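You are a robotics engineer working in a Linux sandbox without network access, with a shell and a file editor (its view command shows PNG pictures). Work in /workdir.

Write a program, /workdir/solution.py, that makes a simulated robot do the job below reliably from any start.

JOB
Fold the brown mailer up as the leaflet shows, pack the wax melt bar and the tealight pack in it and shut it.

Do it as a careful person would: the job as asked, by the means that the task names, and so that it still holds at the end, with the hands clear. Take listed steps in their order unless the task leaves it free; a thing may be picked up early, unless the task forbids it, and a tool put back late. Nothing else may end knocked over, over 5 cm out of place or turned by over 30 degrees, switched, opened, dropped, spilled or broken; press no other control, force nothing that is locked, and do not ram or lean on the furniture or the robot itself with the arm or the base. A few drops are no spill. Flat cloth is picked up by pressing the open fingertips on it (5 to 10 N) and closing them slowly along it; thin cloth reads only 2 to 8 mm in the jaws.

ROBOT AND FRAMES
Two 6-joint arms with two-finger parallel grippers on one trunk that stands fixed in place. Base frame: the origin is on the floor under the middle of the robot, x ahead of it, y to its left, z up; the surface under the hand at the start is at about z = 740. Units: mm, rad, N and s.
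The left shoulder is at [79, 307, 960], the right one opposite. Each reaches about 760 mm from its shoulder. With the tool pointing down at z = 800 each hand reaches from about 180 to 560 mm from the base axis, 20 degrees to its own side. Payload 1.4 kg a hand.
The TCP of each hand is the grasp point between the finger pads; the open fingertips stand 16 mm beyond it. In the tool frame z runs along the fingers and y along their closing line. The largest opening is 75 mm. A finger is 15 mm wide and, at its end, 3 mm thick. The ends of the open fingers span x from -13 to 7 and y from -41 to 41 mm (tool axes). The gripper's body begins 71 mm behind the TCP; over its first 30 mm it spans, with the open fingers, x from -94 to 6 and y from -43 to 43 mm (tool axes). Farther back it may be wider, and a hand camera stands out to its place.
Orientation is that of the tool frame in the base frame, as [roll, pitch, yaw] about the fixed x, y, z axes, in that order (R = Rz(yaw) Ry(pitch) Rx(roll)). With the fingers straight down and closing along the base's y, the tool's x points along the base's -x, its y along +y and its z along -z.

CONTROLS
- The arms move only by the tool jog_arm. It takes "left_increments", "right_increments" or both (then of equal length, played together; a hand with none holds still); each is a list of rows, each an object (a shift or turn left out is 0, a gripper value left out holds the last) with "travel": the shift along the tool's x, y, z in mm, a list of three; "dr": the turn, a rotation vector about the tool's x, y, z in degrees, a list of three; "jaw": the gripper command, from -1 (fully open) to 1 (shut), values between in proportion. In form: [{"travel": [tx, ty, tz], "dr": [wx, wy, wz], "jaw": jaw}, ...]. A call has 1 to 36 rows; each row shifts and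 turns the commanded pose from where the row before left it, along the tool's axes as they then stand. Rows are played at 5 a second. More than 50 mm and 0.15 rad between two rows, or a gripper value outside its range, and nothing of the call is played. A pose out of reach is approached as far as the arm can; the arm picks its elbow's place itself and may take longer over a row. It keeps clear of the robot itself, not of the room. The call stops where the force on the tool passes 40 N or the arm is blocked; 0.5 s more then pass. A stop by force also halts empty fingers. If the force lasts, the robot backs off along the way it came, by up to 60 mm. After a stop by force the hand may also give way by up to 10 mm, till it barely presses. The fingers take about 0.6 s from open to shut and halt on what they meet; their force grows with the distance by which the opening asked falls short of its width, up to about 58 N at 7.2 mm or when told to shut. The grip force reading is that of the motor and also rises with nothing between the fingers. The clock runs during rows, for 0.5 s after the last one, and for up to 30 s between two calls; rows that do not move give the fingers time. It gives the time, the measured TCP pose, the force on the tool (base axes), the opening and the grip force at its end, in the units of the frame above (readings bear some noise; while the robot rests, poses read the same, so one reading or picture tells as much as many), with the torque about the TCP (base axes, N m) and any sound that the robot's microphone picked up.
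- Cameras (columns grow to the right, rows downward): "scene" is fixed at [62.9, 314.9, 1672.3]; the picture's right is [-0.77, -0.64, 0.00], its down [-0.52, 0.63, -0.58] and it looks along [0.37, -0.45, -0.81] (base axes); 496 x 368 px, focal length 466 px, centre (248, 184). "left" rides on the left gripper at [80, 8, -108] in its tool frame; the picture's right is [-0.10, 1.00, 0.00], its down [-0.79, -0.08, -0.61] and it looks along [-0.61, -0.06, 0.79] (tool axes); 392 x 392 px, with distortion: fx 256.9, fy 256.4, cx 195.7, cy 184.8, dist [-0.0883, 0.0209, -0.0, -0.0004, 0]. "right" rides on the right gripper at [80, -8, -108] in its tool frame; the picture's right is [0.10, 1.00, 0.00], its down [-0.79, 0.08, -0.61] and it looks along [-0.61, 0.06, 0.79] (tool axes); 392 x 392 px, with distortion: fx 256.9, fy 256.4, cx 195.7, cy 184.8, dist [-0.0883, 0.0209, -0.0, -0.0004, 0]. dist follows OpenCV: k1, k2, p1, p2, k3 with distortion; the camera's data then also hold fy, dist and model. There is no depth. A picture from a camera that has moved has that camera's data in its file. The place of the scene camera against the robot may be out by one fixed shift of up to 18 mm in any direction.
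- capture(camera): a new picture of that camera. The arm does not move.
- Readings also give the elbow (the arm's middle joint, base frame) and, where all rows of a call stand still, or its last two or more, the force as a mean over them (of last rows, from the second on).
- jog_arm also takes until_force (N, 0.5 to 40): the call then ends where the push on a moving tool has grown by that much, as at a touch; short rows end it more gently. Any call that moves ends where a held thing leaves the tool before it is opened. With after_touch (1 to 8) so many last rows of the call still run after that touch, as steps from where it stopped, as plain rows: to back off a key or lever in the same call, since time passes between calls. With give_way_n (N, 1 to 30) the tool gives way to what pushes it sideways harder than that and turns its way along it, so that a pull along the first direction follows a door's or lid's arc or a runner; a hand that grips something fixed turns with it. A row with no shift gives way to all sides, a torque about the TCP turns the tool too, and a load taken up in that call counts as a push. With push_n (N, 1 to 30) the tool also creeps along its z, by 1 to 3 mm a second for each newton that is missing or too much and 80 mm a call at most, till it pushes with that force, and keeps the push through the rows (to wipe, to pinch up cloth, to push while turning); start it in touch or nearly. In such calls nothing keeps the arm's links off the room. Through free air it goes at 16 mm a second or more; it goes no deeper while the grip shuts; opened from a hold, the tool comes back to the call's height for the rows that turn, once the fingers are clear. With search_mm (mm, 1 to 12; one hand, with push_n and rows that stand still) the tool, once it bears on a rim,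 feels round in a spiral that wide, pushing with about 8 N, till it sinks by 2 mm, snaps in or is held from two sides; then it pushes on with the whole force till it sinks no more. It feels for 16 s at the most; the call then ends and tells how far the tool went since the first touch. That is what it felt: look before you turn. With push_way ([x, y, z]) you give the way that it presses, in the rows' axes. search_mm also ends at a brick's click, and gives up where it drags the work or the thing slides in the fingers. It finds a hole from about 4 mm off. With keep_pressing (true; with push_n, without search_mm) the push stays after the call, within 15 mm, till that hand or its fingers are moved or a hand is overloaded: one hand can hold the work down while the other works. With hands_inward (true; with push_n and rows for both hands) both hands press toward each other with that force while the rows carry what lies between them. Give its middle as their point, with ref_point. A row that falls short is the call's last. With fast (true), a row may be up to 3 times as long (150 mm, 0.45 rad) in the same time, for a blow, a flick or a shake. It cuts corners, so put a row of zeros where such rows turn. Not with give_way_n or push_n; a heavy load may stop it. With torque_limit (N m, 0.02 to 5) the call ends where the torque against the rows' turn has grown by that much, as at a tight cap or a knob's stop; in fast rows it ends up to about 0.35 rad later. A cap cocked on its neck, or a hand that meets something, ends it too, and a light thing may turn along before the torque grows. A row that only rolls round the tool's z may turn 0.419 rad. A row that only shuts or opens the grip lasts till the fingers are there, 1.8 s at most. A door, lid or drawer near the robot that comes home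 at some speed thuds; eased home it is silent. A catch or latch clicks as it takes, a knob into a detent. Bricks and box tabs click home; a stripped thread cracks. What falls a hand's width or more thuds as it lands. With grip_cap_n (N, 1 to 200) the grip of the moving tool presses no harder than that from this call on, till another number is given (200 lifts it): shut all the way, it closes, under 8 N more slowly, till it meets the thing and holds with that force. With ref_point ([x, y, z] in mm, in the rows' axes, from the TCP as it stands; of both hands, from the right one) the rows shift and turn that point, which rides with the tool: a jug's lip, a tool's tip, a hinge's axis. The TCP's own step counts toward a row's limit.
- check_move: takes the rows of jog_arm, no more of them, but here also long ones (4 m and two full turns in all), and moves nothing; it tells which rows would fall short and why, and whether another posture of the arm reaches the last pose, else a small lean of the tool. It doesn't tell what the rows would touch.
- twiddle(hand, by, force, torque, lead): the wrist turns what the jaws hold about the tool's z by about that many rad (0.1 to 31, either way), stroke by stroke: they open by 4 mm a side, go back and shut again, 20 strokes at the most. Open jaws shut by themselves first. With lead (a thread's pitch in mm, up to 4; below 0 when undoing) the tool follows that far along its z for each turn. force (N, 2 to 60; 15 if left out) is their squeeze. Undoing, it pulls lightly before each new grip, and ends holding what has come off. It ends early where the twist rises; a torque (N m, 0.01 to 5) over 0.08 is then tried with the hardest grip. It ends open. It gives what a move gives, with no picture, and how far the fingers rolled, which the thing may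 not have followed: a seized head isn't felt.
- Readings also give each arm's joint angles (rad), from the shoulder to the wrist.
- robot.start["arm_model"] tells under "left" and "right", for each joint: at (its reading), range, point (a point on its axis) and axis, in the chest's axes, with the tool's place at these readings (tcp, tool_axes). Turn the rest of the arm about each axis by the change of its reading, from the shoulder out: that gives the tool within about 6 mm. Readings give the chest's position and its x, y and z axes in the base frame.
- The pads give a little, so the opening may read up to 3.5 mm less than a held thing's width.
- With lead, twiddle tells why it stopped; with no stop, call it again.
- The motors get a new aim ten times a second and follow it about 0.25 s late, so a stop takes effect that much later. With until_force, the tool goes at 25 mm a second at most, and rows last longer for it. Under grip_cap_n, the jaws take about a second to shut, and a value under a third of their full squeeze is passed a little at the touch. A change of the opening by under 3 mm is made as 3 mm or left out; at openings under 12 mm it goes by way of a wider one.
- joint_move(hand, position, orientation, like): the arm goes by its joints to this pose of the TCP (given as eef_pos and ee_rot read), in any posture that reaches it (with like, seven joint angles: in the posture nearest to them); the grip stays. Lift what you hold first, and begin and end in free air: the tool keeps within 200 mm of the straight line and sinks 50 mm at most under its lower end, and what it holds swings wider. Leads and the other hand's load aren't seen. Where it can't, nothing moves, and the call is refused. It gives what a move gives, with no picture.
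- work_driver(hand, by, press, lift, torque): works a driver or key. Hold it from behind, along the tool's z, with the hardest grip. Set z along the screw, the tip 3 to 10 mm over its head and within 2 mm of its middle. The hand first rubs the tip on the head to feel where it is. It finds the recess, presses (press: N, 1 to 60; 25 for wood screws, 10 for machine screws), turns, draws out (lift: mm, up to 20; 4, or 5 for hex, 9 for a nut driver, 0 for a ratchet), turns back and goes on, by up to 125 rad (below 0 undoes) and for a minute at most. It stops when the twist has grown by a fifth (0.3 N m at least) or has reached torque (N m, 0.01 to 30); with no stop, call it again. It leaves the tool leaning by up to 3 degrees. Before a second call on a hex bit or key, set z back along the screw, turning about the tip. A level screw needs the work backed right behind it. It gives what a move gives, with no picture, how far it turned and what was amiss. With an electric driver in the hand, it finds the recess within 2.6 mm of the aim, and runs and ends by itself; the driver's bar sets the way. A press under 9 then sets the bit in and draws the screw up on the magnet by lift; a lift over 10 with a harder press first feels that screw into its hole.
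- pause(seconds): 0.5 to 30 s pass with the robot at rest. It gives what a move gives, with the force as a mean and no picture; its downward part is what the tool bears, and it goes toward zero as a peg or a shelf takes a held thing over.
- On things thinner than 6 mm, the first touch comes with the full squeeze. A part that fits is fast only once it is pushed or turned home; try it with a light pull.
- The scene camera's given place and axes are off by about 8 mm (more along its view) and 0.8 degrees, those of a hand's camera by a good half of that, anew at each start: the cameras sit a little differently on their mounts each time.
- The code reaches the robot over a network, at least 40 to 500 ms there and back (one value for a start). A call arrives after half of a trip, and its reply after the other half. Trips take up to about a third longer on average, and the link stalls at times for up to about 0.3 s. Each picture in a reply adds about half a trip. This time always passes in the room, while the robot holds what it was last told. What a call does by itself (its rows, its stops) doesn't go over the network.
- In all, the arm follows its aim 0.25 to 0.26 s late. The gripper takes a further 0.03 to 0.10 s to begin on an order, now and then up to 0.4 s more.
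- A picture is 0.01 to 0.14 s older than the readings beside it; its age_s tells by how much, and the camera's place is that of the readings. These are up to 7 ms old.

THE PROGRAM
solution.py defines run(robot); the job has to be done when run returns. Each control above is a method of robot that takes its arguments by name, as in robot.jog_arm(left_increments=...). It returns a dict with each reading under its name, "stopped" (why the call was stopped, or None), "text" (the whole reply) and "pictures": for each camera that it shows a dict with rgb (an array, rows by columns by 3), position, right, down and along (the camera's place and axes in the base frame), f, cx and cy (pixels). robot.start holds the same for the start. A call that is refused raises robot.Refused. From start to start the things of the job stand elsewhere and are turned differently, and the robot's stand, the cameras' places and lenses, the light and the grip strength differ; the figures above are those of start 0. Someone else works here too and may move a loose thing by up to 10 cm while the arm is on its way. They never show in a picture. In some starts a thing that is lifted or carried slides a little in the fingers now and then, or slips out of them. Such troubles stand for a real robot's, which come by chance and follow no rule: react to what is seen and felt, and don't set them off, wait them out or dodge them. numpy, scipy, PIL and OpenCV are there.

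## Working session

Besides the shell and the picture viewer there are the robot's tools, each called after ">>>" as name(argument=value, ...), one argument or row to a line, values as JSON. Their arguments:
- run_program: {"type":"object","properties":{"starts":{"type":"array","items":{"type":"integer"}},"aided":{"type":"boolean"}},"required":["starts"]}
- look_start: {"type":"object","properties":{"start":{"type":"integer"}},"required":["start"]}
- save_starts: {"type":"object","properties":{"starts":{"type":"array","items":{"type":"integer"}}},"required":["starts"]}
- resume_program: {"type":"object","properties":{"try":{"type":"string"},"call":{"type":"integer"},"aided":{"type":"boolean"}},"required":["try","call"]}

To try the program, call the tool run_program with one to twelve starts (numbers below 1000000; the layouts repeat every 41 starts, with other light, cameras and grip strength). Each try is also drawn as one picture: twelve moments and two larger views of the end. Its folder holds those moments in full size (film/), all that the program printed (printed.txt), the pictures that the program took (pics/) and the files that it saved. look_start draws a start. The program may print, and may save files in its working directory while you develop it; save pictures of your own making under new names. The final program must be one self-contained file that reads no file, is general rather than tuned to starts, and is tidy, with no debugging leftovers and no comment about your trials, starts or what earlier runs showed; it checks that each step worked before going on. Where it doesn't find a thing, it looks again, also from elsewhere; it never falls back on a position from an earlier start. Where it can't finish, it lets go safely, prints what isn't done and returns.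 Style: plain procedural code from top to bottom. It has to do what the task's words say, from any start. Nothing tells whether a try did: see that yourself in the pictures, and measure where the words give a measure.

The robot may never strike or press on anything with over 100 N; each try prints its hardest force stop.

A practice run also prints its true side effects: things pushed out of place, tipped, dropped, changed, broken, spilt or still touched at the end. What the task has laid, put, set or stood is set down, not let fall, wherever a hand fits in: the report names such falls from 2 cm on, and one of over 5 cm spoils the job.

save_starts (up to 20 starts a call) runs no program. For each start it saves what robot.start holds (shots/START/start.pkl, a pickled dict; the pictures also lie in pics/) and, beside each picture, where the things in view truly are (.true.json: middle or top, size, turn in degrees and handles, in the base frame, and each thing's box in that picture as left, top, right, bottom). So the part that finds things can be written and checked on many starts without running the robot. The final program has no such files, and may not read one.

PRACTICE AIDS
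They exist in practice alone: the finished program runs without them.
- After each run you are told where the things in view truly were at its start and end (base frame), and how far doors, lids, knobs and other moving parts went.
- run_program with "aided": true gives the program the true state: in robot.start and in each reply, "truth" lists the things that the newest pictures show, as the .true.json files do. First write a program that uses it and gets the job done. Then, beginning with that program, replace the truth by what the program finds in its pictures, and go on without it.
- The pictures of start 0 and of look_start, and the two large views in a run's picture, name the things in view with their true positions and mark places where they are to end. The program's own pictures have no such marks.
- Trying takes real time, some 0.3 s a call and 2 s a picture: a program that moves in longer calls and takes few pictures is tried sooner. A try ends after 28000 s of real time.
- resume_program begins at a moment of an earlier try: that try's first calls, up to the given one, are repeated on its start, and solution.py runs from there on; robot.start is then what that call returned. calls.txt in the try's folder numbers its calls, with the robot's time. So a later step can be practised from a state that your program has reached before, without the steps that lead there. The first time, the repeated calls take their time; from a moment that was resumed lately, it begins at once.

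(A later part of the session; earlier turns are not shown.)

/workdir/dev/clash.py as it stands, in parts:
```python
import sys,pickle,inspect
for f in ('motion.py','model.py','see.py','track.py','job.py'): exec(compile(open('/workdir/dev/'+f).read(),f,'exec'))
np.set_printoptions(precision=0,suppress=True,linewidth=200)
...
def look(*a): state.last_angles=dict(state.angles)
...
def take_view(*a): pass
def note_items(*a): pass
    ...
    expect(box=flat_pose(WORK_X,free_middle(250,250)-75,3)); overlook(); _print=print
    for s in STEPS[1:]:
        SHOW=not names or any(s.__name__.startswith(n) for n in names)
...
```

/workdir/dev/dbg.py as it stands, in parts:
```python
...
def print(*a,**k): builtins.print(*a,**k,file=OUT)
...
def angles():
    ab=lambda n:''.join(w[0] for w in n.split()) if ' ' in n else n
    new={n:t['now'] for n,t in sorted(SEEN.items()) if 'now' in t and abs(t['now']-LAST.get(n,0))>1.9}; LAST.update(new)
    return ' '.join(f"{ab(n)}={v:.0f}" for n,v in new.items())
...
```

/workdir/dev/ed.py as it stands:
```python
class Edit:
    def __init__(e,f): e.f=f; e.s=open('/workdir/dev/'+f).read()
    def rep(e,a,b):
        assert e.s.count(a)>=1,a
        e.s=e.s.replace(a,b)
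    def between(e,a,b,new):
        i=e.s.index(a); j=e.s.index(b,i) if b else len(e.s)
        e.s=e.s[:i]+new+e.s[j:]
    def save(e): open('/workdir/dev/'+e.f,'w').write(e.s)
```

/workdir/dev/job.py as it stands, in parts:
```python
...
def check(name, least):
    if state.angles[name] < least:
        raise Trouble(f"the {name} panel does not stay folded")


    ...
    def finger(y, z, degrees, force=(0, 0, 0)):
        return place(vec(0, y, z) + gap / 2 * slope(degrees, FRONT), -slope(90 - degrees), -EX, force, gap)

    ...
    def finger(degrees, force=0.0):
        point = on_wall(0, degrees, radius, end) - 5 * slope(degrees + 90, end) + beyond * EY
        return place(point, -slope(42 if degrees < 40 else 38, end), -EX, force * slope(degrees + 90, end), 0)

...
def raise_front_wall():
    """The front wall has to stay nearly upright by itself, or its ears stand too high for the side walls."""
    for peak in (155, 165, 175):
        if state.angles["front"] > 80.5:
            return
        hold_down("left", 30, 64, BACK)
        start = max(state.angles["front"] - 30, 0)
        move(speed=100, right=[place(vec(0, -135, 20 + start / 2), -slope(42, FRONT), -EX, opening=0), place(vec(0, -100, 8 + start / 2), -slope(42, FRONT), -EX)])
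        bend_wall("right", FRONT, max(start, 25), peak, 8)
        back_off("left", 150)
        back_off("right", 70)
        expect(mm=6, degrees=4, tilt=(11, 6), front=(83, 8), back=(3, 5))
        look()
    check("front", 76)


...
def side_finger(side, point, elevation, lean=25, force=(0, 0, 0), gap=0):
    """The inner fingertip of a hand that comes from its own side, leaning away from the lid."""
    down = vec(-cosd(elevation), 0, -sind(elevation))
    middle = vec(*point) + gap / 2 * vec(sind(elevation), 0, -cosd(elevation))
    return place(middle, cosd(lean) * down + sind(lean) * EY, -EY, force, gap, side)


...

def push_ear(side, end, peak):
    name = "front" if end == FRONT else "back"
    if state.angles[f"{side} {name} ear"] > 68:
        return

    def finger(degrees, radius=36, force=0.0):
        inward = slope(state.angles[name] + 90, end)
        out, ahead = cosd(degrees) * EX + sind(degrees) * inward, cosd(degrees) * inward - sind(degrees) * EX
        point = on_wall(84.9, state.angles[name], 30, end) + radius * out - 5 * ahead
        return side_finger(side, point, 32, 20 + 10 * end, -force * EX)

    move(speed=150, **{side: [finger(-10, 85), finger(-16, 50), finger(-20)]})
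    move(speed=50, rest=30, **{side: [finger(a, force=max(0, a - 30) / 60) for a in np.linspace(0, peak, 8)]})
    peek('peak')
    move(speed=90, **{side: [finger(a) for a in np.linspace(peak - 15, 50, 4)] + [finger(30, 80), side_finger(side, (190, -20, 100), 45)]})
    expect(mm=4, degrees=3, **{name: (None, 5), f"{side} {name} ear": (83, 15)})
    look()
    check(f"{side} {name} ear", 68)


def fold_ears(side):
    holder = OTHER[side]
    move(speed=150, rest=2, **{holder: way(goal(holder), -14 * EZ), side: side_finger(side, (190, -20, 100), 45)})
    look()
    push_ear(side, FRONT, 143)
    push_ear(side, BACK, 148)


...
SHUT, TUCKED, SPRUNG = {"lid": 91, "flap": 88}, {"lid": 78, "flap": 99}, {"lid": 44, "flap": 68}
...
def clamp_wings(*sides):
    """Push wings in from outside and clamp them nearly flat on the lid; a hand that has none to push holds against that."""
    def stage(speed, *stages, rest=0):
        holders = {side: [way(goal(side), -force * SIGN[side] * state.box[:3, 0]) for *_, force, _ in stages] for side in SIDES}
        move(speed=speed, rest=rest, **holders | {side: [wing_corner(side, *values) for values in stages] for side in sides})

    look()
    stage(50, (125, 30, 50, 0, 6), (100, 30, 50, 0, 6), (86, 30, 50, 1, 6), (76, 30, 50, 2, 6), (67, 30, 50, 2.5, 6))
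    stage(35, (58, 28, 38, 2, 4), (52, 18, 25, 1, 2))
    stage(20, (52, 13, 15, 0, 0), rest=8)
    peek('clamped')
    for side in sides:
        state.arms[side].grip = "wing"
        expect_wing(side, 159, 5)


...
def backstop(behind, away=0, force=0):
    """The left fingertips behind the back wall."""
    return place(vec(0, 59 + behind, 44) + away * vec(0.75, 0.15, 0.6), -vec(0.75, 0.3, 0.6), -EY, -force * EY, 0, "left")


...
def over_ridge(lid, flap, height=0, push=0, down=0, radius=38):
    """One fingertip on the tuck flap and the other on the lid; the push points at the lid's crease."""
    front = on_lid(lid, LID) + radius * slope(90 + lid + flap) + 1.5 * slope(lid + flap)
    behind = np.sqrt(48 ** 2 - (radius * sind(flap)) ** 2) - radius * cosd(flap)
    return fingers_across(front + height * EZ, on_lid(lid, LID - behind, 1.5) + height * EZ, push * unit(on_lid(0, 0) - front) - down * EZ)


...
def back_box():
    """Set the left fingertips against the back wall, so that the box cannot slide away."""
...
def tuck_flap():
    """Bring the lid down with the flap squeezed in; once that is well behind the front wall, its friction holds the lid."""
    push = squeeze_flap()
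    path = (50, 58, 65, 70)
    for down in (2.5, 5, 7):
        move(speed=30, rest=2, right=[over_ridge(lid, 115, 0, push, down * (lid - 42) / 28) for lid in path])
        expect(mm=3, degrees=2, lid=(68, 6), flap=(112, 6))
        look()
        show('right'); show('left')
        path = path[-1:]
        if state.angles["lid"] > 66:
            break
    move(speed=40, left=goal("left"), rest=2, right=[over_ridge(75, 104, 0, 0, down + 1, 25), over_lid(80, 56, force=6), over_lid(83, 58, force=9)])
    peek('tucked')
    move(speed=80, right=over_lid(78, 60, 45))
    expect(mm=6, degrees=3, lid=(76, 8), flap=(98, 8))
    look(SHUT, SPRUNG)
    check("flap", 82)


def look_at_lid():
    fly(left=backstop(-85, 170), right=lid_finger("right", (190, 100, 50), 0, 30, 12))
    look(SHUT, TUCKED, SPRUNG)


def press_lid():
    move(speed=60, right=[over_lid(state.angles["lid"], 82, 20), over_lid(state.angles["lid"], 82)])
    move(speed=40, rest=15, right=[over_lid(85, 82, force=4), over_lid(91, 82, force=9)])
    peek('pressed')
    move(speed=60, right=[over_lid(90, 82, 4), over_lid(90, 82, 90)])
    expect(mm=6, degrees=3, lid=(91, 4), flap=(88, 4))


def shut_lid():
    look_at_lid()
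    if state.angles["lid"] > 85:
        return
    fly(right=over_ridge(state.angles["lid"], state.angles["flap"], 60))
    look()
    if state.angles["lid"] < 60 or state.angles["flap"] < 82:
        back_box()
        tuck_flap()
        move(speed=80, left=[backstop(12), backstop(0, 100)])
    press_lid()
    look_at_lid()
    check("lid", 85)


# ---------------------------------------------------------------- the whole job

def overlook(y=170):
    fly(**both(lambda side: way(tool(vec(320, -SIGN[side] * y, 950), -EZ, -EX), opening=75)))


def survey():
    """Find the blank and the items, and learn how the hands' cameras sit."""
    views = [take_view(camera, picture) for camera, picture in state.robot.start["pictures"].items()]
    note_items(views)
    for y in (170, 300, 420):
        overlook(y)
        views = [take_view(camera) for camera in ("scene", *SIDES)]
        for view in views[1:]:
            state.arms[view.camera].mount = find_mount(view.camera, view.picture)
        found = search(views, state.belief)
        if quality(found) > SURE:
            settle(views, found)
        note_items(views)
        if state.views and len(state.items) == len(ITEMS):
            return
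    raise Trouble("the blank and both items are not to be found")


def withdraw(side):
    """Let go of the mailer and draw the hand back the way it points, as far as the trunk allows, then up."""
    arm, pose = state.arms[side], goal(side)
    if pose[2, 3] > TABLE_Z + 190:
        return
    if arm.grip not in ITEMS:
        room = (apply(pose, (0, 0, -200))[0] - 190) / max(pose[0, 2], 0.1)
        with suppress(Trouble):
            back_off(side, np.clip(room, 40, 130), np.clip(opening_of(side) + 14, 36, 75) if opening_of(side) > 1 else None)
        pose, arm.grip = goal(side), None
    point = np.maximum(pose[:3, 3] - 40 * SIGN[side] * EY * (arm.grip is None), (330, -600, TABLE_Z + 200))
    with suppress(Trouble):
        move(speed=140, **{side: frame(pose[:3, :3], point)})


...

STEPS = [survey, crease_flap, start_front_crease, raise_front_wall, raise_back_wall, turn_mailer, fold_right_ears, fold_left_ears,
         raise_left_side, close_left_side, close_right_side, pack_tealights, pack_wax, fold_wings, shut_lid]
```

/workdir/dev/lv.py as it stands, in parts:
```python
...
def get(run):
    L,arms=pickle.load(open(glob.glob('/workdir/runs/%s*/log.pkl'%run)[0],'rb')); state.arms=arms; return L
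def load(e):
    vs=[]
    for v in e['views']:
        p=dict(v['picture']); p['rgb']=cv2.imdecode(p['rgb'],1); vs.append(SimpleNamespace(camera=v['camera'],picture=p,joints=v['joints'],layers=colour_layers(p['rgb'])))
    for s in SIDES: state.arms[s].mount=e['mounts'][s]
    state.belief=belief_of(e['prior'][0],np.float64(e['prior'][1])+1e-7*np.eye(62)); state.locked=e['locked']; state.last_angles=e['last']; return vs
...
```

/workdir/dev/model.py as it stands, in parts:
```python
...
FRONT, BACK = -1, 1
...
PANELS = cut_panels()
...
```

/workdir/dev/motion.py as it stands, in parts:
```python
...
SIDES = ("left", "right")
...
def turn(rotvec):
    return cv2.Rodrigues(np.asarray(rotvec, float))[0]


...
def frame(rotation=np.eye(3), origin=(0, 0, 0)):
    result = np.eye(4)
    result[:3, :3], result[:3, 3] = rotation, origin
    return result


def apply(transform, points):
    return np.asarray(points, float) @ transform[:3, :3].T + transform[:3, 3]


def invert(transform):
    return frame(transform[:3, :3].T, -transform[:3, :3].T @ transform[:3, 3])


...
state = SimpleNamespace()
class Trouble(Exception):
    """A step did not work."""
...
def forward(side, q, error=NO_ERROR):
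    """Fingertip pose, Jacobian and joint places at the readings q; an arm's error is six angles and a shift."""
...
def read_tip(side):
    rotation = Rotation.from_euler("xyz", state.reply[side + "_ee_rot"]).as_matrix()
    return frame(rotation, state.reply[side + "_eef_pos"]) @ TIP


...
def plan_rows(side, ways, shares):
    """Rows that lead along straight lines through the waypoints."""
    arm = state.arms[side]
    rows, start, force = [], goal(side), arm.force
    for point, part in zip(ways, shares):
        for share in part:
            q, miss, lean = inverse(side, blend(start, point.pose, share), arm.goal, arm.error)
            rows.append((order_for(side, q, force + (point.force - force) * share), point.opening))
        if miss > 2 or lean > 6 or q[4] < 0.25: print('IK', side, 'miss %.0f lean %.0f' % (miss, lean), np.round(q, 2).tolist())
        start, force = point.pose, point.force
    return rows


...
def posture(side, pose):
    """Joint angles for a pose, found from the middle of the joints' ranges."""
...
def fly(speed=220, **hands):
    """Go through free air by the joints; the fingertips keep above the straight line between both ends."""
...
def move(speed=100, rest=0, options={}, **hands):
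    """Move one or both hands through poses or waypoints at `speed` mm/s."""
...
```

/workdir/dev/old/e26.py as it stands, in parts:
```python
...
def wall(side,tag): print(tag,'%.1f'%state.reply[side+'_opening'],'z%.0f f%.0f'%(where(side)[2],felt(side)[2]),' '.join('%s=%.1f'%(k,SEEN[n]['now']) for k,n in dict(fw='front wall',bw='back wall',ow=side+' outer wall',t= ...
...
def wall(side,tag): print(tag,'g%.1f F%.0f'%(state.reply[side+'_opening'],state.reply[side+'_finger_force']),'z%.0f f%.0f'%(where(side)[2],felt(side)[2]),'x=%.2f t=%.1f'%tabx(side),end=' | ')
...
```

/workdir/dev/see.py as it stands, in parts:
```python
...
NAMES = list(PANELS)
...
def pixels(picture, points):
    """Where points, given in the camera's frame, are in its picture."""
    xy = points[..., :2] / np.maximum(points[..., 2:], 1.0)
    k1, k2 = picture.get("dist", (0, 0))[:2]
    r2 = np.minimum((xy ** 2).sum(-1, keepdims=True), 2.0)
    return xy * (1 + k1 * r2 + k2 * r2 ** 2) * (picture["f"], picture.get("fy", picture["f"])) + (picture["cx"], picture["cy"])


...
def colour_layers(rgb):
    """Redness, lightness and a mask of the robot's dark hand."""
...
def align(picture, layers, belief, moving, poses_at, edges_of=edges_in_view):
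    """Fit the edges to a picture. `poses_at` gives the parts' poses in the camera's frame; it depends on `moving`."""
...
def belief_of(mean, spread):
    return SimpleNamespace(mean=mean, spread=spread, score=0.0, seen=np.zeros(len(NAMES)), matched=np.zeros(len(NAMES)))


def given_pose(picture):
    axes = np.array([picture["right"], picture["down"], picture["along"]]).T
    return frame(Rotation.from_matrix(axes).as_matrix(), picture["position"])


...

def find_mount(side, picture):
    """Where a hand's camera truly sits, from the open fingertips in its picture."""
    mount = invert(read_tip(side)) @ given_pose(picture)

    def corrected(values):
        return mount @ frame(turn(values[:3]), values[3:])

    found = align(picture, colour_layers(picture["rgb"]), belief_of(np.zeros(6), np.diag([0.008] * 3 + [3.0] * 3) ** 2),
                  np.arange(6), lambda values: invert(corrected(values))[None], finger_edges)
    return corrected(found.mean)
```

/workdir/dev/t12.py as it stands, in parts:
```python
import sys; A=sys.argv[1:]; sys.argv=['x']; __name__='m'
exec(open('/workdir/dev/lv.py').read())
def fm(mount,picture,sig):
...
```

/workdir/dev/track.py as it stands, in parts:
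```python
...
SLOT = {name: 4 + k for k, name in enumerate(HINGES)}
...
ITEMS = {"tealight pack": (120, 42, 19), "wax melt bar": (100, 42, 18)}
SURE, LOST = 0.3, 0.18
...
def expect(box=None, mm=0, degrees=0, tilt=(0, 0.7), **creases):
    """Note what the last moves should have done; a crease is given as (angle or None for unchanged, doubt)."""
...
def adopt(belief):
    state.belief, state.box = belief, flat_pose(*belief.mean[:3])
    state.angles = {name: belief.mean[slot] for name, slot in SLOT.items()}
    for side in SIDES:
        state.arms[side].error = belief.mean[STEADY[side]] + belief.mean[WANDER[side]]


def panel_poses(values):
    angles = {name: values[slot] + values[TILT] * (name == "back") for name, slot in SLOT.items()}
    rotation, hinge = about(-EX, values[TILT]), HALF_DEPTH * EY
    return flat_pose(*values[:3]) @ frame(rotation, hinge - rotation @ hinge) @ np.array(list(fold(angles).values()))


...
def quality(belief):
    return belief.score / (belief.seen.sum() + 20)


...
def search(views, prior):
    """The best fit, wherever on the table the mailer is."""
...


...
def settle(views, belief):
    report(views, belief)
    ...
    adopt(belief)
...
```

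```bash
cd /workdir/dev; cat > /tmp/e.py <<'EOF'
import sys; sys.path.insert(0,'/workdir/dev')
from ed import Edit
e=Edit('see.py')
e.between('def find_mount(',None,'''def find_mount(side, picture):
    """How clearly the open fingertips show in the picture of a hand's camera, and where they say that it truly sits."""
    mount = invert(read_tip(side)) @ given_pose(picture)

    def corrected(values):
        return mount @ frame(turn(values[:3]), values[3:])

    found = align(picture, colour_layers(picture["rgb"]), belief_of(np.zeros(6), np.diag([0.008] * 3 + [6.0, 6.0, 9.0]) ** 2),
                  np.arange(6), lambda values: invert(corrected(values))[None], finger_edges)
    return found.matched[0] / max(found.seen[0], 1), corrected(found.mean)
''')
e.save()
e=Edit('job.py')
e.between('def survey():','def withdraw(','''def calibrate():
    """Learn how the hands' cameras sit."""
    note_items([take_view(camera, picture) for camera, picture in state.robot.start["pictures"].items()])
    clearness = dict.fromkeys(SIDES, 0.0)
    for y in (170, 300, 420):
        overlook(y)
        for side in SIDES:
            score, mount = find_mount(side, take_view(side).picture)
            print('  mount', side, round(score, 2))
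            if score > clearness[side]:
                clearness[side], state.arms[side].mount = score, mount
        if min(clearness.values()) > 0.8:
            return


def survey():
    """Find the blank and the items."""
    for y in (170, 300, 420):
        overlook(y)
        views = [take_view(camera) for camera in ("scene", *SIDES)]
        found = search(views, state.belief)
        if quality(found) > SURE:
            settle(views, found)
        note_items(views)
        if state.views and len(state.items) == len(ITEMS):
            return
    raise Trouble("the blank and both items are not to be found")


''')
e.rep('STEPS = [survey, crease_flap, start_front_crease, raise_front_wall, raise_back_wall, turn_mailer, fold_right_ears, fold_left_ears,\n         raise_left_side,','STEPS = [calibrate, survey, crease_flap, start_front_crease, raise_front_wall, raise_back_wall, turn_mailer, fold_right_ears,\n         fold_left_ears, raise_left_side,')
# lid
e.rep('''    expect(mm=6, degrees=3, lid=(76, 8), flap=(98, 8))
    look(SHUT, SPRUNG)
    check("flap", 82)
''','''    expect(mm=6, degrees=3, lid=(84, 7), flap=(94, 6))
    look(TUCKED, SPRUNG)
    check("lid", 60)
''')
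e.between('def shut_lid():','# ---------------------------------------------------------------- the whole job','''def shut_lid():
    """A lid that stays far down has its flap behind the front wall."""
    look_at_lid()
    fly(right=over_ridge(state.angles["lid"], state.angles["flap"], 60))
    look()
    if state.angles["lid"] < 60:
        back_box()
        tuck_flap()
        move(speed=80, left=[backstop(12), backstop(0, 100)])
    press_lid()
    look_at_lid()
    check("lid", 85)


''')
e.rep('stage(20, (52, 13, 15, 0, 0), rest=8)','stage(20, (52, 13, 14, 0, 0), rest=8)')
# ears
e.rep('''        expect(mm=6, degrees=4, tilt=(11, 6), front=(83, 8), back=(3, 5))
''','''        expect(mm=6, degrees=4, tilt=(11, 6), front=(83, 8), back=(3, 5), **{side + " front ear": (-6, 6) for side in SIDES})
''')
e.rep('''    move(speed=150, **{side: [finger(-10, 85), finger(-16, 50), finger(-20)]})
    move(speed=50, rest=30, **{side: [finger(a, force=max(0, a - 30) / 60) for a in np.linspace(0, peak, 8)]})
''','''    rest = np.clip(state.angles[f"{side} {name} ear"], -20, 0)
    move(speed=150, **{side: [finger(rest - 10, 85), finger(rest - 16, 50), finger(rest - 20)]})
    move(speed=50, rest=30, **{side: [finger(a, force=max(0, a - 30) / 60) for a in np.linspace(rest, peak, 8)]})
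''')
e.rep('''[finger(30, 80), side_finger(side, (190, -20, 100), 45)]})''','''[finger(30, 80), facing_ears(side, end)]})''')
e.rep('''side: side_finger(side, (190, -20, 100), 45)})''','''side: facing_ears(side, FRONT)})''')
e.rep('''def push_ear(side, end, peak):''','''def facing_ears(side, end):
    return side_finger(side, (190, -65, 110), 45, 20) if end == FRONT else side_finger(side, (190, -20, 100), 45)


def push_ear(side, end, peak):''')
e.save()
EOF
python3 /tmp/e.py; sed -i 's/for s in STEPS\[1:\]/for s in STEPS[2:]/' clash.py; python3 clash.py 0 fold_right_ears fold_left_ears; python3 clash.py -80 fold_right_ears fold_left_ears;  python3 clash.py 70 fold_right_ears fold_left_ears; grep -n "fold_left_ears" -A14 ../runs/102_start41/dev.txt | head -40
```

```text
fold_right_ears
   [374, 300, 72, 65]  l:finger-front 0@1/5
   [375, 310]  l:finger-front 0@2/8
   [376, 367]  l:finger-front 0@1/7
   [376, 369, 356]  r:finger-r front ear 0@7/7
   [376, 369, 357]  r:finger-r front ear 2@1/46
   [376, 370, 356]  r:body-r inner 13@9/10,finger-r back ear 0@9/10
   [376, 370, 357]  r:finger-r back ear 2@1/46
fold_left_ears
   [381, 299]  HANDS 21
   [381, 300, 72, 65]  r:finger-front 0@1/5 HANDS 21
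   [383, 53, 49]  l:finger-front 0@1/3 HANDS 21
   [383, 55]  HANDS 21
   [385, 367]  r:finger-front 0@1/15
   [385, 369, 356]  l:finger-l front ear 0@7/7
   [385, 369, 357]  l:finger-l front ear 2@1/46
   [385, 370, 356]  l:body-l inner 13@9/10,finger-l back ear 0@9/10
   [385, 370, 357]  l:finger-l back ear 3@1/46
fold_right_ears
   [374, 300, 72, 65]  l:finger-front 0@1/5
   [375, 310]  l:finger-front 0@2/8
   [376, 367]  l:finger-front 0@1/7
   [376, 369, 356]  r:finger-r front ear 0@7/7
   [376, 369, 357]  r:finger-r front ear 2@1/46
   [376, 370, 356]  r:body-r inner 13@9/10,finger-r back ear 0@9/10
   [376, 370, 357]  r:finger-r back ear 2@1/46
fold_left_ears
   [381, 299]  HANDS 21
   [381, 300, 72, 65]  r:finger-front 0@1/5 HANDS 21
   [383, 53, 49]  l:finger-front 0@1/3 HANDS 21
   [383, 55]  HANDS 21
   [385, 367]  r:finger-front 0@1/15
   [385, 369, 356]  l:finger-l front ear 0@7/7
   [385, 369, 357]  l:finger-l front ear 2@1/46
   [385, 370, 356]  l:body-l inner 13@9/10,finger-l back ear 0@9/10
   [385, 370, 357]  l:finger-l back ear 3@1/46
fold_right_ears
   [374, 300, 72, 65]  l:finger-front 0@1/5
   [375, 310]  l:finger-front 0@2/8
   [376, 367]  l:finger-front 0@1/7
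   [376, 369, 356]  r:finger-r front ear 0@7/7
   [376, 369, 357]  r:finger-r front ear 2@1/46
   [376, 370, 356]  r:body-r inner 13@9/10,finger-r back ear 0@9/10
   [376, 370, 357]  r:finger-r back ear 2@1/46
fold_left_ears
   [381, 299]  HANDS 21
   [381, 300, 72, 65]  r:finger-front 0@1/5 HANDS 21
   [383, 53, 49]  l:finger-front 0@1/3 HANDS 21
   [383, 55]  HANDS 21
   [385, 367]  r:finger-front 0@1/15
   [385, 369, 356]  l:finger-l front ear 0@7/7
   [385, 369, 357]  l:finger-l front ear 2@1/46
   [385, 370, 356]  l:body-l inner 13@9/10,finger-l back ear 0@9/10
   [385, 370, 357]  l:finger-l back ear 3@1/46
33:fold_left_ears 307 c159
34-  L18 c162 q0.34 [423 -116 y-89]  | d[-4 -7 -0] | lfe~-6
35-  L19 c169 q0.56 [424 -117 y-89]  | d[-0 -7 -0] | lfe~-7
36-    .peak [425 -118 y-90] lfe=-11
37-  L20 c175 q0.57 [425 -118 y-90]  | d[-1 -8 0] | lfe~87
38-    .peak [426 -119 y-90] back=46 lbe=142
39-  L21 c181 q0.57 [426 -119 y-90] lbe=84 | d[-0 -8 -0] | lfe~86
40-raise_left_side 362 c181
41-    .tipped [426 -121 y-90 t8] ro=8
42-  L22 c189 q0.50 [429 -122 y-92] front=86 lfe=-34 lo=46 lt=7 ro=1 | d[-2 -7 -0] | lfe~86
43-  L23 c197 q0.52 [386 -53 y-88]  | d[3 -7 -0] | lfe~86
44-close_left_side 390 c197
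45-  L24 c200 q0.54 [386 -53 y-88] 
46-  L25 c205 q0.57 [387 -57 y-90] back=88 lo=44 rbe=87 | d[-7 -2 -1]
47-  L26 c208 q0.55 [387 -57 y-90]  | d[-7 -2 -0]
```

```bash
cd /workdir/dev; cat lv.py; python3 lv.py 102_start41 19 20 21 22
```

```text
exec(open('/workdir/dev/pv.py').read())
for f in ('see.py','track.py'): exec(open('/workdir/dev/'+f).read())
def report(*a): pass
def get(run):
    L,arms=pickle.load(open(glob.glob('/workdir/runs/%s*/log.pkl'%run)[0],'rb')); state.arms=arms; return L
def load(e):
    vs=[]
    for v in e['views']:
        p=dict(v['picture']); p['rgb']=cv2.imdecode(p['rgb'],1); vs.append(SimpleNamespace(camera=v['camera'],picture=p,joints=v['joints'],layers=colour_layers(p['rgb'])))
    for s in SIDES: state.arms[s].mount=e['mounts'][s]
    state.belief=belief_of(e['prior'][0],np.float64(e['prior'][1])+1e-7*np.eye(62)); state.locked=e['locked']; state.last_angles=e['last']; return vs
def draw(view,values,s=1):
    e=edges_in_view(view.picture,invert(camera_pose(view,values))@panel_poses(values)); im=view.picture['rgb'][:,:,::-1].copy()
    for p,k in zip(e.spot,e.kind): cv2.circle(im,(int(p[0]+.5),int(p[1]+.5)),1,((0,255,0),(255,0,0),(255,0,255))[k],-1)
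    im=im if view.camera!='scene' else im[:,52:444]
    return cv2.resize(im,None,fx=s,fy=s,interpolation=cv2.INTER_AREA)
if __name__=='__main__':
    L=get(sys.argv[1]); ims=[]
    for k in sys.argv[2:]:
        e=L[int(k)]
        ims+=[label(draw(v,e['mean'],.8),'%s %s'%(k,v.camera)) for v in load(e)[:2]]
    sheet(ims,4)
```

View /workdir/v/m.png

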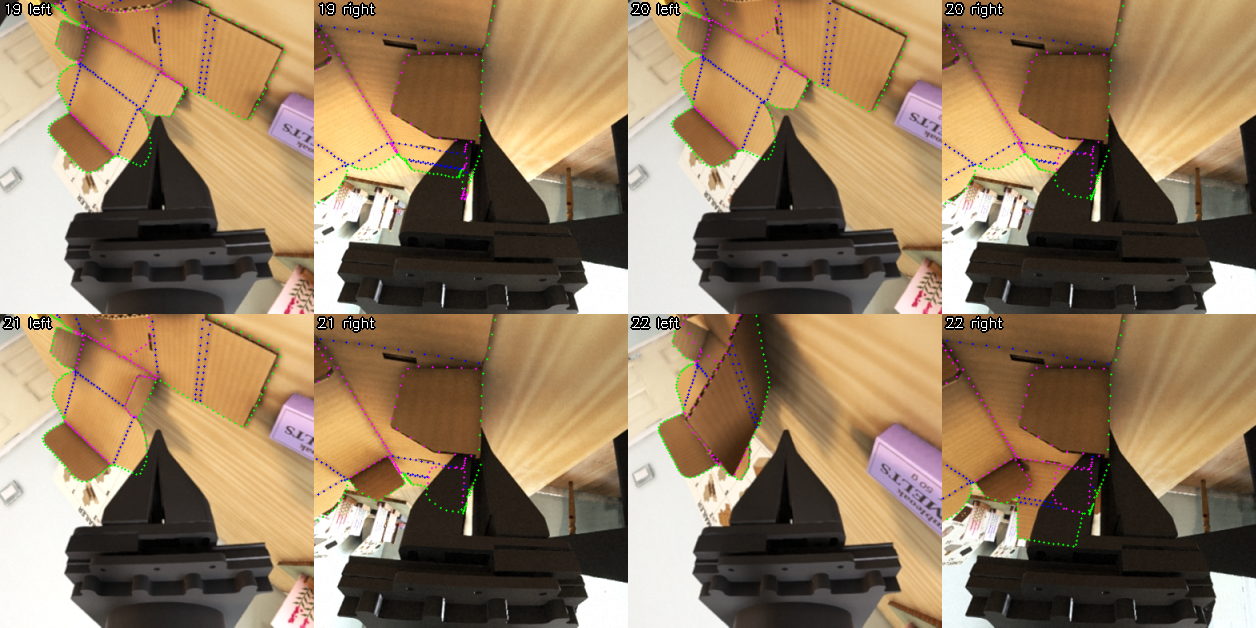

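```bash
cd /workdir/dev; cat > t13.py <<'EOF'
exec(open('/workdir/dev/lv.py').read().split("if __name__")[0])
exec(open('/workdir/dev/job.py').read())
L=get('102_start41'); vs=load(L[19]); adopt(belief_of(L[19]['mean'],np.eye(62)))
for side in SIDES:
  for cand in (((190,-20,100),45,25),((190,-65,110),45,20),((190,-85,110),45,15),((190,-70,110),45,5),((190,-50,100),45,10)):
    for ybox in (-120,0,80):
        m=L[19]['mean'].copy(); m[:3]=405,ybox,-90; m[20:]=0; adopt(belief_of(m,np.eye(62)))
        p=side_finger(side,*cand).pose; q,miss,lean=posture(side,p)
        cam=forward(side,q)[0]@state.arms[side].mount; out=[]
        for a in (-12,85):
            m[SLOT[side+' front ear']]=a; P=panel_poses(m)[NAMES.index(side+' front ear')]
            px=pixels(vs[0].picture,apply(invert(cam)@P,PANELS[side+' front ear'][1])); out+=[px.min(0).round(),px.max(0).round()]
        print(side,cand,ybox,'miss %.0f lean %.0f'%(miss,lean),*out,'cam x',cam[0,3].round())
EOF
python3 t13.py
```

```text
left ((190, -20, 100), 45, 25) -120 miss 0 lean 0 [116. -24.] [221.   4.] [116. -24.] [184.  58.] cam x 262.0
left ((190, -20, 100), 45, 25) 0 miss 0 lean 0 [116. -24.] [221.   4.] [116. -24.] [184.  58.] cam x 262.0
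left ((190, -20, 100), 45, 25) 80 miss 0 lean 0 [116. -24.] [221.   4.] [116. -24.] [184.  58.] cam x 262.0
left ((190, -65, 110), 45, 20) -120 miss 0 lean 0 [146.  40.] [230.  67.] [146.  40.] [198. 103.] cam x 225.0
left ((190, -65, 110), 45, 20) 0 miss 0 lean 0 [146.  40.] [230.  67.] [146.  40.] [198. 103.] cam x 225.0
left ((190, -65, 110), 45, 20) 80 miss 0 lean 0 [146.  40.] [230.  67.] [146.  40.] [198. 103.] cam x 225.0
left ((190, -85, 110), 45, 15) -120 miss 0 lean 0 [154.  73.] [229.  97.] [154.  73.] [200. 128.] cam x 213.0
left ((190, -85, 110), 45, 15) 0 miss 0 lean 0 [154.  73.] [229.  97.] [154.  73.] [200. 128.] cam x 213.0
left ((190, -85, 110), 45, 15) 80 miss 0 lean 0 [154.  73.] [229.  97.] [154.  73.] [200. 128.] cam x 213.0
left ((190, -70, 110), 45, 5) -120 miss 0 lean 0 [154.  84.] [230. 100.] [154.  84.] [201. 139.] cam x 248.0
left ((190, -70, 110), 45, 5) 0 miss 0 lean 0 [154.  84.] [230. 100.] [154.  84.] [201. 139.] cam x 248.0
left ((190, -70, 110), 45, 5) 80 miss 0 lean 0 [154.  84.] [230. 100.] [154.  84.] [201. 139.] cam x 248.0
left ((190, -50, 100), 45, 10) -120 miss 0 lean 0 [138.  55.] [222.  73.] [138.  56.] [192. 116.] cam x 258.0
left ((190, -50, 100), 45, 10) 0 miss 0 lean 0 [138.  55.] [222.  73.] [138.  56.] [192. 116.] cam x 258.0
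left ((190, -50, 100), 45, 10) 80 miss 0 lean 0 [138.  55.] [222.  73.] [138.  56.] [192. 116.] cam x 258.0
right ((190, -20, 100), 45, 25) -120 miss 0 lean 0 [179. -17.] [285.  12.] [215. -17.] [285.  65.] cam x 261.0
right ((190, -20, 100), 45, 25) 0 miss 0 lean 0 [179. -17.] [285.  12.] [215. -17.] [285.  65.] cam x 261.0
right ((190, -20, 100), 45, 25) 80 miss 0 lean 0 [179. -17.] [285.  12.] [215. -17.] [285.  65.] cam x 261.0
right ((190, -65, 110), 45, 20) -120 miss 0 lean 0 [169.  47.] [253.  74.] [200.  47.] [253. 109.] cam x 223.0
right ((190, -65, 110), 45, 20) 0 miss 0 lean 0 [169.  47.] [253.  74.] [200.  47.] [253. 109.] cam x 223.0
right ((190, -65, 110), 45, 20) 80 miss 0 lean 0 [169.  47.] [253.  74.] [200.  47.] [253. 109.] cam x 223.0
right ((190, -85, 110), 45, 15) -120 miss 0 lean 0 [169.  79.] [245. 104.] [198.  79.] [245. 134.] cam x 211.0
right ((190, -85, 110), 45, 15) 0 miss 0 lean 0 [169.  79.] [245. 104.] [198.  79.] [245. 134.] cam x 211.0
right ((190, -85, 110), 45, 15) 80 miss 0 lean 0 [169.  79.] [245. 104.] [198.  79.] [245. 134.] cam x 211.0
right ((190, -70, 110), 45, 5) -120 miss 0 lean 0 [169.  90.] [244. 107.] [197.  90.] [244. 145.] cam x 245.0
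right ((190, -70, 110), 45, 5) 0 miss 0 lean 0 [169.  90.] [244. 107.] [197.  90.] [244. 145.] cam x 245.0
right ((190, -70, 110), 45, 5) 80 miss 0 lean 0 [169.  90.] [244. 107.] [197.  90.] [244. 145.] cam x 245.0
right ((190, -50, 100), 45, 10) -120 miss 0 lean 0 [177.  62.] [261.  80.] [206.  62.] [261. 123.] cam x 255.0
right ((190, -50, 100), 45, 10) 0 miss 0 lean 0 [177.  62.] [261.  80.] [206.  62.] [261. 123.] cam x 255.0
right ((190, -50, 100), 45, 10) 80 miss 0 lean 0 [177.  62.] [261.  80.] [206.  62.] [261. 123.] cam x 255.0
```

```bash
cd /workdir/dev; sed -i 's/side_finger(side, (190, -65, 110), 45, 20) if end == FRONT/side_finger(side, (190, -55, 100), 45, 14) if end == FRONT/' job.py; grep -n "facing_ears" job.py; ./B; cat sm.py
```

```text
340:def facing_ears(side, end):
359:    move(speed=90, **{side: [finger(a) for a in np.linspace(peak - 15, 50, 4)] + [finger(30, 80), facing_ears(side, end)]})
367:    move(speed=150, rest=2, **{holder: way(goal(holder), -14 * EZ), side: facing_ears(side, FRONT)})
import sys,glob,re
for d in sorted(glob.glob('/workdir/runs/%s_*'%sys.argv[1])):
    t=open(d+'/dev.txt').read()
    if len(sys.argv)>3: t=t[t.find('\n'+sys.argv[3]):]
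    if len(sys.argv)>4: t=t[:t.find('\n'+sys.argv[4])]
    L=[re.sub(r' +',' ',re.sub(r'l[ti]~\d+|r[ti]~\d+','',l)).strip(' |') for l in t.splitlines() if re.search(sys.argv[2],l)]
    print(d.split('start')[-1]+':','; '.join(x[:110] for x in L))
```

>>> run_program(
  starts=[41,13,14,16,17,18,19,21,23,24,25,29],
  aided=true,
)

```text
start 41: the program ran to its end; ended at 863 s after 428 calls; force stops 0; side effects: none; picture: runs/103_start41/film.png
truly, at the start (base frame, mm): brown mailer middle [413.0, -96.0, 741.0], turned -75.0 degrees; wax melt bar middle [420.0, 176.0, 749.0], turned -83.0 degrees; brown mailer inside top [417.0, -95.0, 743.0], turned -75.0 degrees; tealight pack middle [465.0, -420.0, 749.0], turned -99.0 degrees; lavender pane middle [603.0, 370.0, 807.0], turned -90.0 degrees; heather pane middle [603.0, 495.0, 807.0], turned -90.0 degrees; brown mailer left inner wall middle [364.0, 86.0, 741.0], turned to -0.0 degrees (shut 90.0, open 0.0); brown mailer right inner wall middle [462.0, -278.0, 741.0], turned to -0.0 degrees (shut 90.0, open 0.0); brown mailer right front ear middle [362.0, -221.0, 741.0], turned to -0.0 degrees (shut 90.0, open 0.0); brown mailer left wall top middle [373.0, 54.0, 741.0], turned to -0.0 degrees (shut 90.0, open 0.0); brown mailer right wall top middle [454.0, -245.0, 741.0], turned to -0.0 degrees (shut 90.0, open 0.0)
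truly, at the end (base frame, mm): brown mailer right wall top middle [403.0, -132.0, 805.0], turned to 80.6 degrees (shut 90.0, open 0.0); brown mailer right lid wing middle [404.0, -121.0, 779.0], turned to 96.7 degrees (shut 90.0, open 0.0); brown mailer right outer wall middle [404.0, -135.0, 773.0], turned to 89.6 degrees (shut 90.0, open 0.0); brown mailer right inner wall middle [403.0, -128.0, 775.0], turned to 98.7 degrees (shut 90.0, open 0.0); brown mailer lid middle [397.0, -47.0, 802.0], turned to 91.5 degrees (shut 90.0, open 0.0); brown mailer left wall top middle [390.0, 38.0, 805.0], turned to 78.8 degrees (shut 90.0, open 0.0); brown mailer front wall middle [345.0, -51.0, 773.0], turned to 89.2 degrees (shut 90.0, open 0.0); brown mailer tuck flap middle [348.0, -51.0, 772.0], turned to 88.1 degrees (shut 90.0, open 0.0); brown mailer left outer wall middle [389.0, 41.0, 773.0], turned to 89.7 degrees (shut 90.0, open 0.0); brown mailer left inner wall middle [390.0, 34.0, 775.0], turned to 100.5 degrees (shut 90.0, open 0.0); brown mailer back wall middle [447.0, -43.0, 773.0], turned to 91.2 degrees (shut 90.0, open 0.0); lavender pane middle [603.0, 370.0, 807.0], turned -90.0 degrees; heather pane middle [603.0, 495.0, 807.0], turned -90.0 degrees
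truly, parts that move: brown mailer left inner wall turns from 90 (shut) to 0 (open) degrees: -0 at the start, -0.1 to 111.6 on the way, 100.5 at the end; brown mailer right inner wall turns from 90 (shut) to 0 (open) degrees: -0 at the start, -0 to 109.9 on the way, 98.7 at the end; brown mailer right front ear turns from 90 (shut) to 0 (open) degrees: -0 at the start, -20.9 to 152.5 on the way, 89.5 at the end; brown mailer left wall top turns from 90 (shut) to 0 (open) degrees: -0 at the start, -0.1 to 89.7 on the way, 78.8 at the end; brown mailer right wall top turns from 90 (shut) to 0 (open) degrees: -0 at the start, -0.1 to 99.2 on the way, 80.6 at the end; brown mailer front wall turns from 90 (shut) to 0 (open) degrees: 0 at the start, 0 to 144.1 on the way, 89.2 at the end; brown mailer right outer wall turns from 90 (shut) to 0 (open) degrees: -0 at the start, -0 to 90.4 on the way, 89.6 at the end; brown mailer left front ear turns from 90 (shut) to 0 (open) degrees: -0 at the start, -20.9 to 139.9 on the way, 89.5 at the end
pack_tealights: the tealight pack is not between the fingers
pack_tealights: the tealight pack is not between the fingers
END

start 13: the program ran to its end; ended at 859 s after 415 calls; force stops 0; side effects: none; picture: runs/103_start13/film.png
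truly, at the start (base frame, mm): brown mailer middle [363.0, -36.0, 741.0], turned -131.0 degrees; wax melt bar middle [414.0, 246.0, 749.0], turned -91.0 degrees; brown mailer inside top [366.0, -39.0, 743.0], turned -131.0 degrees; tealight pack middle [379.0, -358.0, 749.0], turned -68.0 degrees; brown mailer front wall middle [301.0, 18.0, 741.0], turned to 0.0 degrees (shut 90.0, open 0.0); brown mailer left front ear middle [373.0, 98.0, 741.0], turned to -0.0 degrees (shut 90.0, open 0.0); brown mailer right front ear middle [231.0, -63.0, 741.0], turned to -0.0 degrees (shut 90.0, open 0.0); brown mailer left outer wall middle [442.0, 54.0, 741.0], turned to -0.0 degrees (shut 90.0, open 0.0); brown mailer right outer wall middle [284.0, -126.0, 741.0], turned to -0.0 degrees (shut 90.0, open 0.0); brown mailer left wall top middle [465.0, 80.0, 741.0], turned to -0.0 degrees (shut 90.0, open 0.0); brown mailer right wall top middle [261.0, -153.0, 741.0], turned to -0.0 degrees (shut 90.0, open 0.0); brown mailer back wall middle [426.0, -91.0, 741.0], turned to -0.0 degrees (shut 90.0, open 0.0); brown mailer left inner wall middle [488.0, 106.0, 741.0], turned to -0.0 degrees (shut 90.0, open 0.0); brown mailer left back ear middle [496.0, -9.0, 741.0], turned to 0.0 degrees (shut 90.0, open 0.0); brown mailer right inner wall middle [239.0, -178.0, 741.0], turned to -0.0 degrees (shut 90.0, open 0.0); brown mailer right back ear middle [354.0, -171.0, 741.0], turned to 0.0 degrees (shut 90.0, open 0.0)
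truly, at the end (base frame, mm): brown mailer right wall top middle [403.0, -121.0, 805.0], turned to 80.0 degrees (shut 90.0, open 0.0); brown mailer right outer wall middle [403.0, -124.0, 773.0], turned to 89.6 degrees (shut 90.0, open 0.0); brown mailer right lid wing middle [403.0, -110.0, 779.0], turned to 96.3 degrees (shut 90.0, open 0.0); brown mailer right inner wall middle [402.0, -117.0, 775.0], turned to 99.3 degrees (shut 90.0, open 0.0); brown mailer left wall top middle [385.0, 49.0, 804.0], turned to 92.4 degrees (shut 90.0, open 0.0); brown mailer lid middle [394.0, -36.0, 802.0], turned to 91.5 degrees (shut 90.0, open 0.0); brown mailer left outer wall middle [385.0, 52.0, 773.0], turned to 89.6 degrees (shut 90.0, open 0.0); brown mailer front wall middle [342.0, -41.0, 773.0], turned to 89.2 degrees (shut 90.0, open 0.0); brown mailer tuck flap middle [345.0, -41.0, 772.0], turned to 88.1 degrees (shut 90.0, open 0.0); brown mailer left inner wall middle [386.0, 45.0, 774.0], turned to 87.0 degrees (shut 90.0, open 0.0); brown mailer left lid wing middle [388.0, 36.0, 780.0], turned to 103.1 degrees (shut 90.0, open 0.0); brown mailer back wall middle [445.0, -31.0, 773.0], turned to 91.2 degrees (shut 90.0, open 0.0); lavender pane middle [553.0, 420.0, 807.0], turned -90.0 degrees
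truly, parts that move: brown mailer front wall turns from 90 (shut) to 0 (open) degrees: 0 at the start, 0 to 143.9 on the way, 89.2 at the end; brown mailer left front ear turns from 90 (shut) to 0 (open) degrees: -0 at the start, -20.5 to 138.9 on the way, 89.4 at the end; brown mailer right front ear turns from 90 (shut) to 0 (open) degrees: -0 at the start, -20.5 to 150 on the way, 89.5 at the end; brown mailer left outer wall turns from 90 (shut) to 0 (open) degrees: -0 at the start, -0 to 90.5 on the way, 89.6 at the end; brown mailer right outer wall turns from 90 (shut) to 0 (open) degrees: -0 at the start, -0 to 90.4 on the way, 89.6 at the end; brown mailer left wall top turns from 90 (shut) to 0 (open) degrees: -0 at the start, -0.1 to 94.3 on the way, 92.4 at the end; brown mailer right wall top turns from 90 (shut) to 0 (open) degrees: -0 at the start, -0.1 to 99.3 on the way, 80 at the end; brown mailer back wall turns from 90 (shut) to 0 (open) degrees: -0 at the start, -0 to 106.1 on the way, 91.2 at the end
crease_flap: the flap panel does not stay folded
END

start 14: the program ran to its end; ended at 794 s after 386 calls; force stops 0; side effects: none; picture: runs/103_start14/film.png
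truly, at the start (base frame, mm): brown mailer middle [471.0, 59.0, 741.0], turned -114.0 degrees; wax melt bar middle [489.0, 319.0, 749.0], turned -102.0 degrees; brown mailer inside top [474.0, 57.0, 743.0], turned -114.0 degrees; tealight pack middle [502.0, -295.0, 749.0], turned -74.0 degrees; brown mailer left front ear middle [441.0, 191.0, 741.0], turned to -0.0 degrees (shut 90.0, open 0.0); brown mailer front wall middle [395.0, 93.0, 741.0], turned to 0.0 degrees (shut 90.0, open 0.0); brown mailer left outer wall middle [520.0, 168.0, 741.0], turned to -0.0 degrees (shut 90.0, open 0.0); brown mailer right front ear middle [352.0, -5.0, 741.0], turned to -0.0 degrees (shut 90.0, open 0.0); brown mailer left wall top middle [535.0, 200.0, 741.0], turned to -0.0 degrees (shut 90.0, open 0.0); brown mailer left inner wall middle [549.0, 231.0, 741.0], turned to -0.0 degrees (shut 90.0, open 0.0); brown mailer right outer wall middle [421.0, -50.0, 741.0], turned to -0.0 degrees (shut 90.0, open 0.0); brown mailer left back ear middle [589.0, 123.0, 741.0], turned to 0.0 degrees (shut 90.0, open 0.0); brown mailer back wall middle [546.0, 24.0, 741.0], turned to -0.0 degrees (shut 90.0, open 0.0); brown mailer right wall top middle [406.0, -82.0, 741.0], turned to -0.0 degrees (shut 90.0, open 0.0); brown mailer right back ear middle [500.0, -73.0, 741.0], turned to 0.0 degrees (shut 90.0, open 0.0); brown mailer right inner wall middle [392.0, -113.0, 741.0], turned to -0.0 degrees (shut 90.0, open 0.0)
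truly, at the end (base frame, mm): brown mailer right wall top middle [405.0, -105.0, 805.0], turned to 81.6 degrees (shut 90.0, open 0.0); brown mailer left wall top middle [388.0, 64.0, 805.0], turned to 79.0 degrees (shut 90.0, open 0.0); brown mailer right outer wall middle [406.0, -109.0, 773.0], turned to 89.6 degrees (shut 90.0, open 0.0); brown mailer right lid wing middle [406.0, -95.0, 779.0], turned to 96.5 degrees (shut 90.0, open 0.0); brown mailer right inner wall middle [405.0, -102.0, 775.0], turned to 97.7 degrees (shut 90.0, open 0.0); brown mailer left outer wall middle [388.0, 67.0, 773.0], turned to 89.7 degrees (shut 90.0, open 0.0); brown mailer left inner wall middle [388.0, 60.0, 775.0], turned to 100.2 degrees (shut 90.0, open 0.0); brown mailer lid middle [397.0, -21.0, 802.0], turned to 91.5 degrees (shut 90.0, open 0.0); brown mailer left lid wing middle [391.0, 51.0, 780.0], turned to 103.2 degrees (shut 90.0, open 0.0); brown mailer front wall middle [345.0, -26.0, 773.0], turned to 89.2 degrees (shut 90.0, open 0.0); brown mailer tuck flap middle [348.0, -26.0, 772.0], turned to 88.1 degrees (shut 90.0, open 0.0); brown mailer back wall middle [447.0, -16.0, 773.0], turned to 91.2 degrees (shut 90.0, open 0.0)
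truly, parts that move: brown mailer left front ear turns from 90 (shut) to 0 (open) degrees: -0 at the start, -25.9 to 141.4 on the way, 89.5 at the end; brown mailer front wall turns from 90 (shut) to 0 (open) degrees: 0 at the start, 0 to 145.9 on the way, 89.2 at the end; brown mailer left outer wall turns from 90 (shut) to 0 (open) degrees: -0 at the start, -0 to 90.4 on the way, 89.7 at the end; brown mailer right front ear turns from 90 (shut) to 0 (open) degrees: -0 at the start, -25.9 to 150.1 on the way, 89.5 at the end; brown mailer left wall top turns from 90 (shut) to 0 (open) degrees: -0 at the start, -0.1 to 91.3 on the way, 79 at the end; brown mailer left inner wall turns from 90 (shut) to 0 (open) degrees: -0 at the start, -0.1 to 111.5 on the way, 100.2 at the end; brown mailer right outer wall turns from 90 (shut) to 0 (open) degrees: -0 at the start, -0 to 90.4 on the way, 89.6 at the end; brown mailer left back ear turns from 90 (shut) to 0 (open) degrees: 0 at the start, -1.8 to 139.6 on the way, 89.5 at the end
END

start 16: the program ran to its end; ended at 969 s after 413 calls; force stops 0; side effects: none; picture: runs/103_start16/film.png
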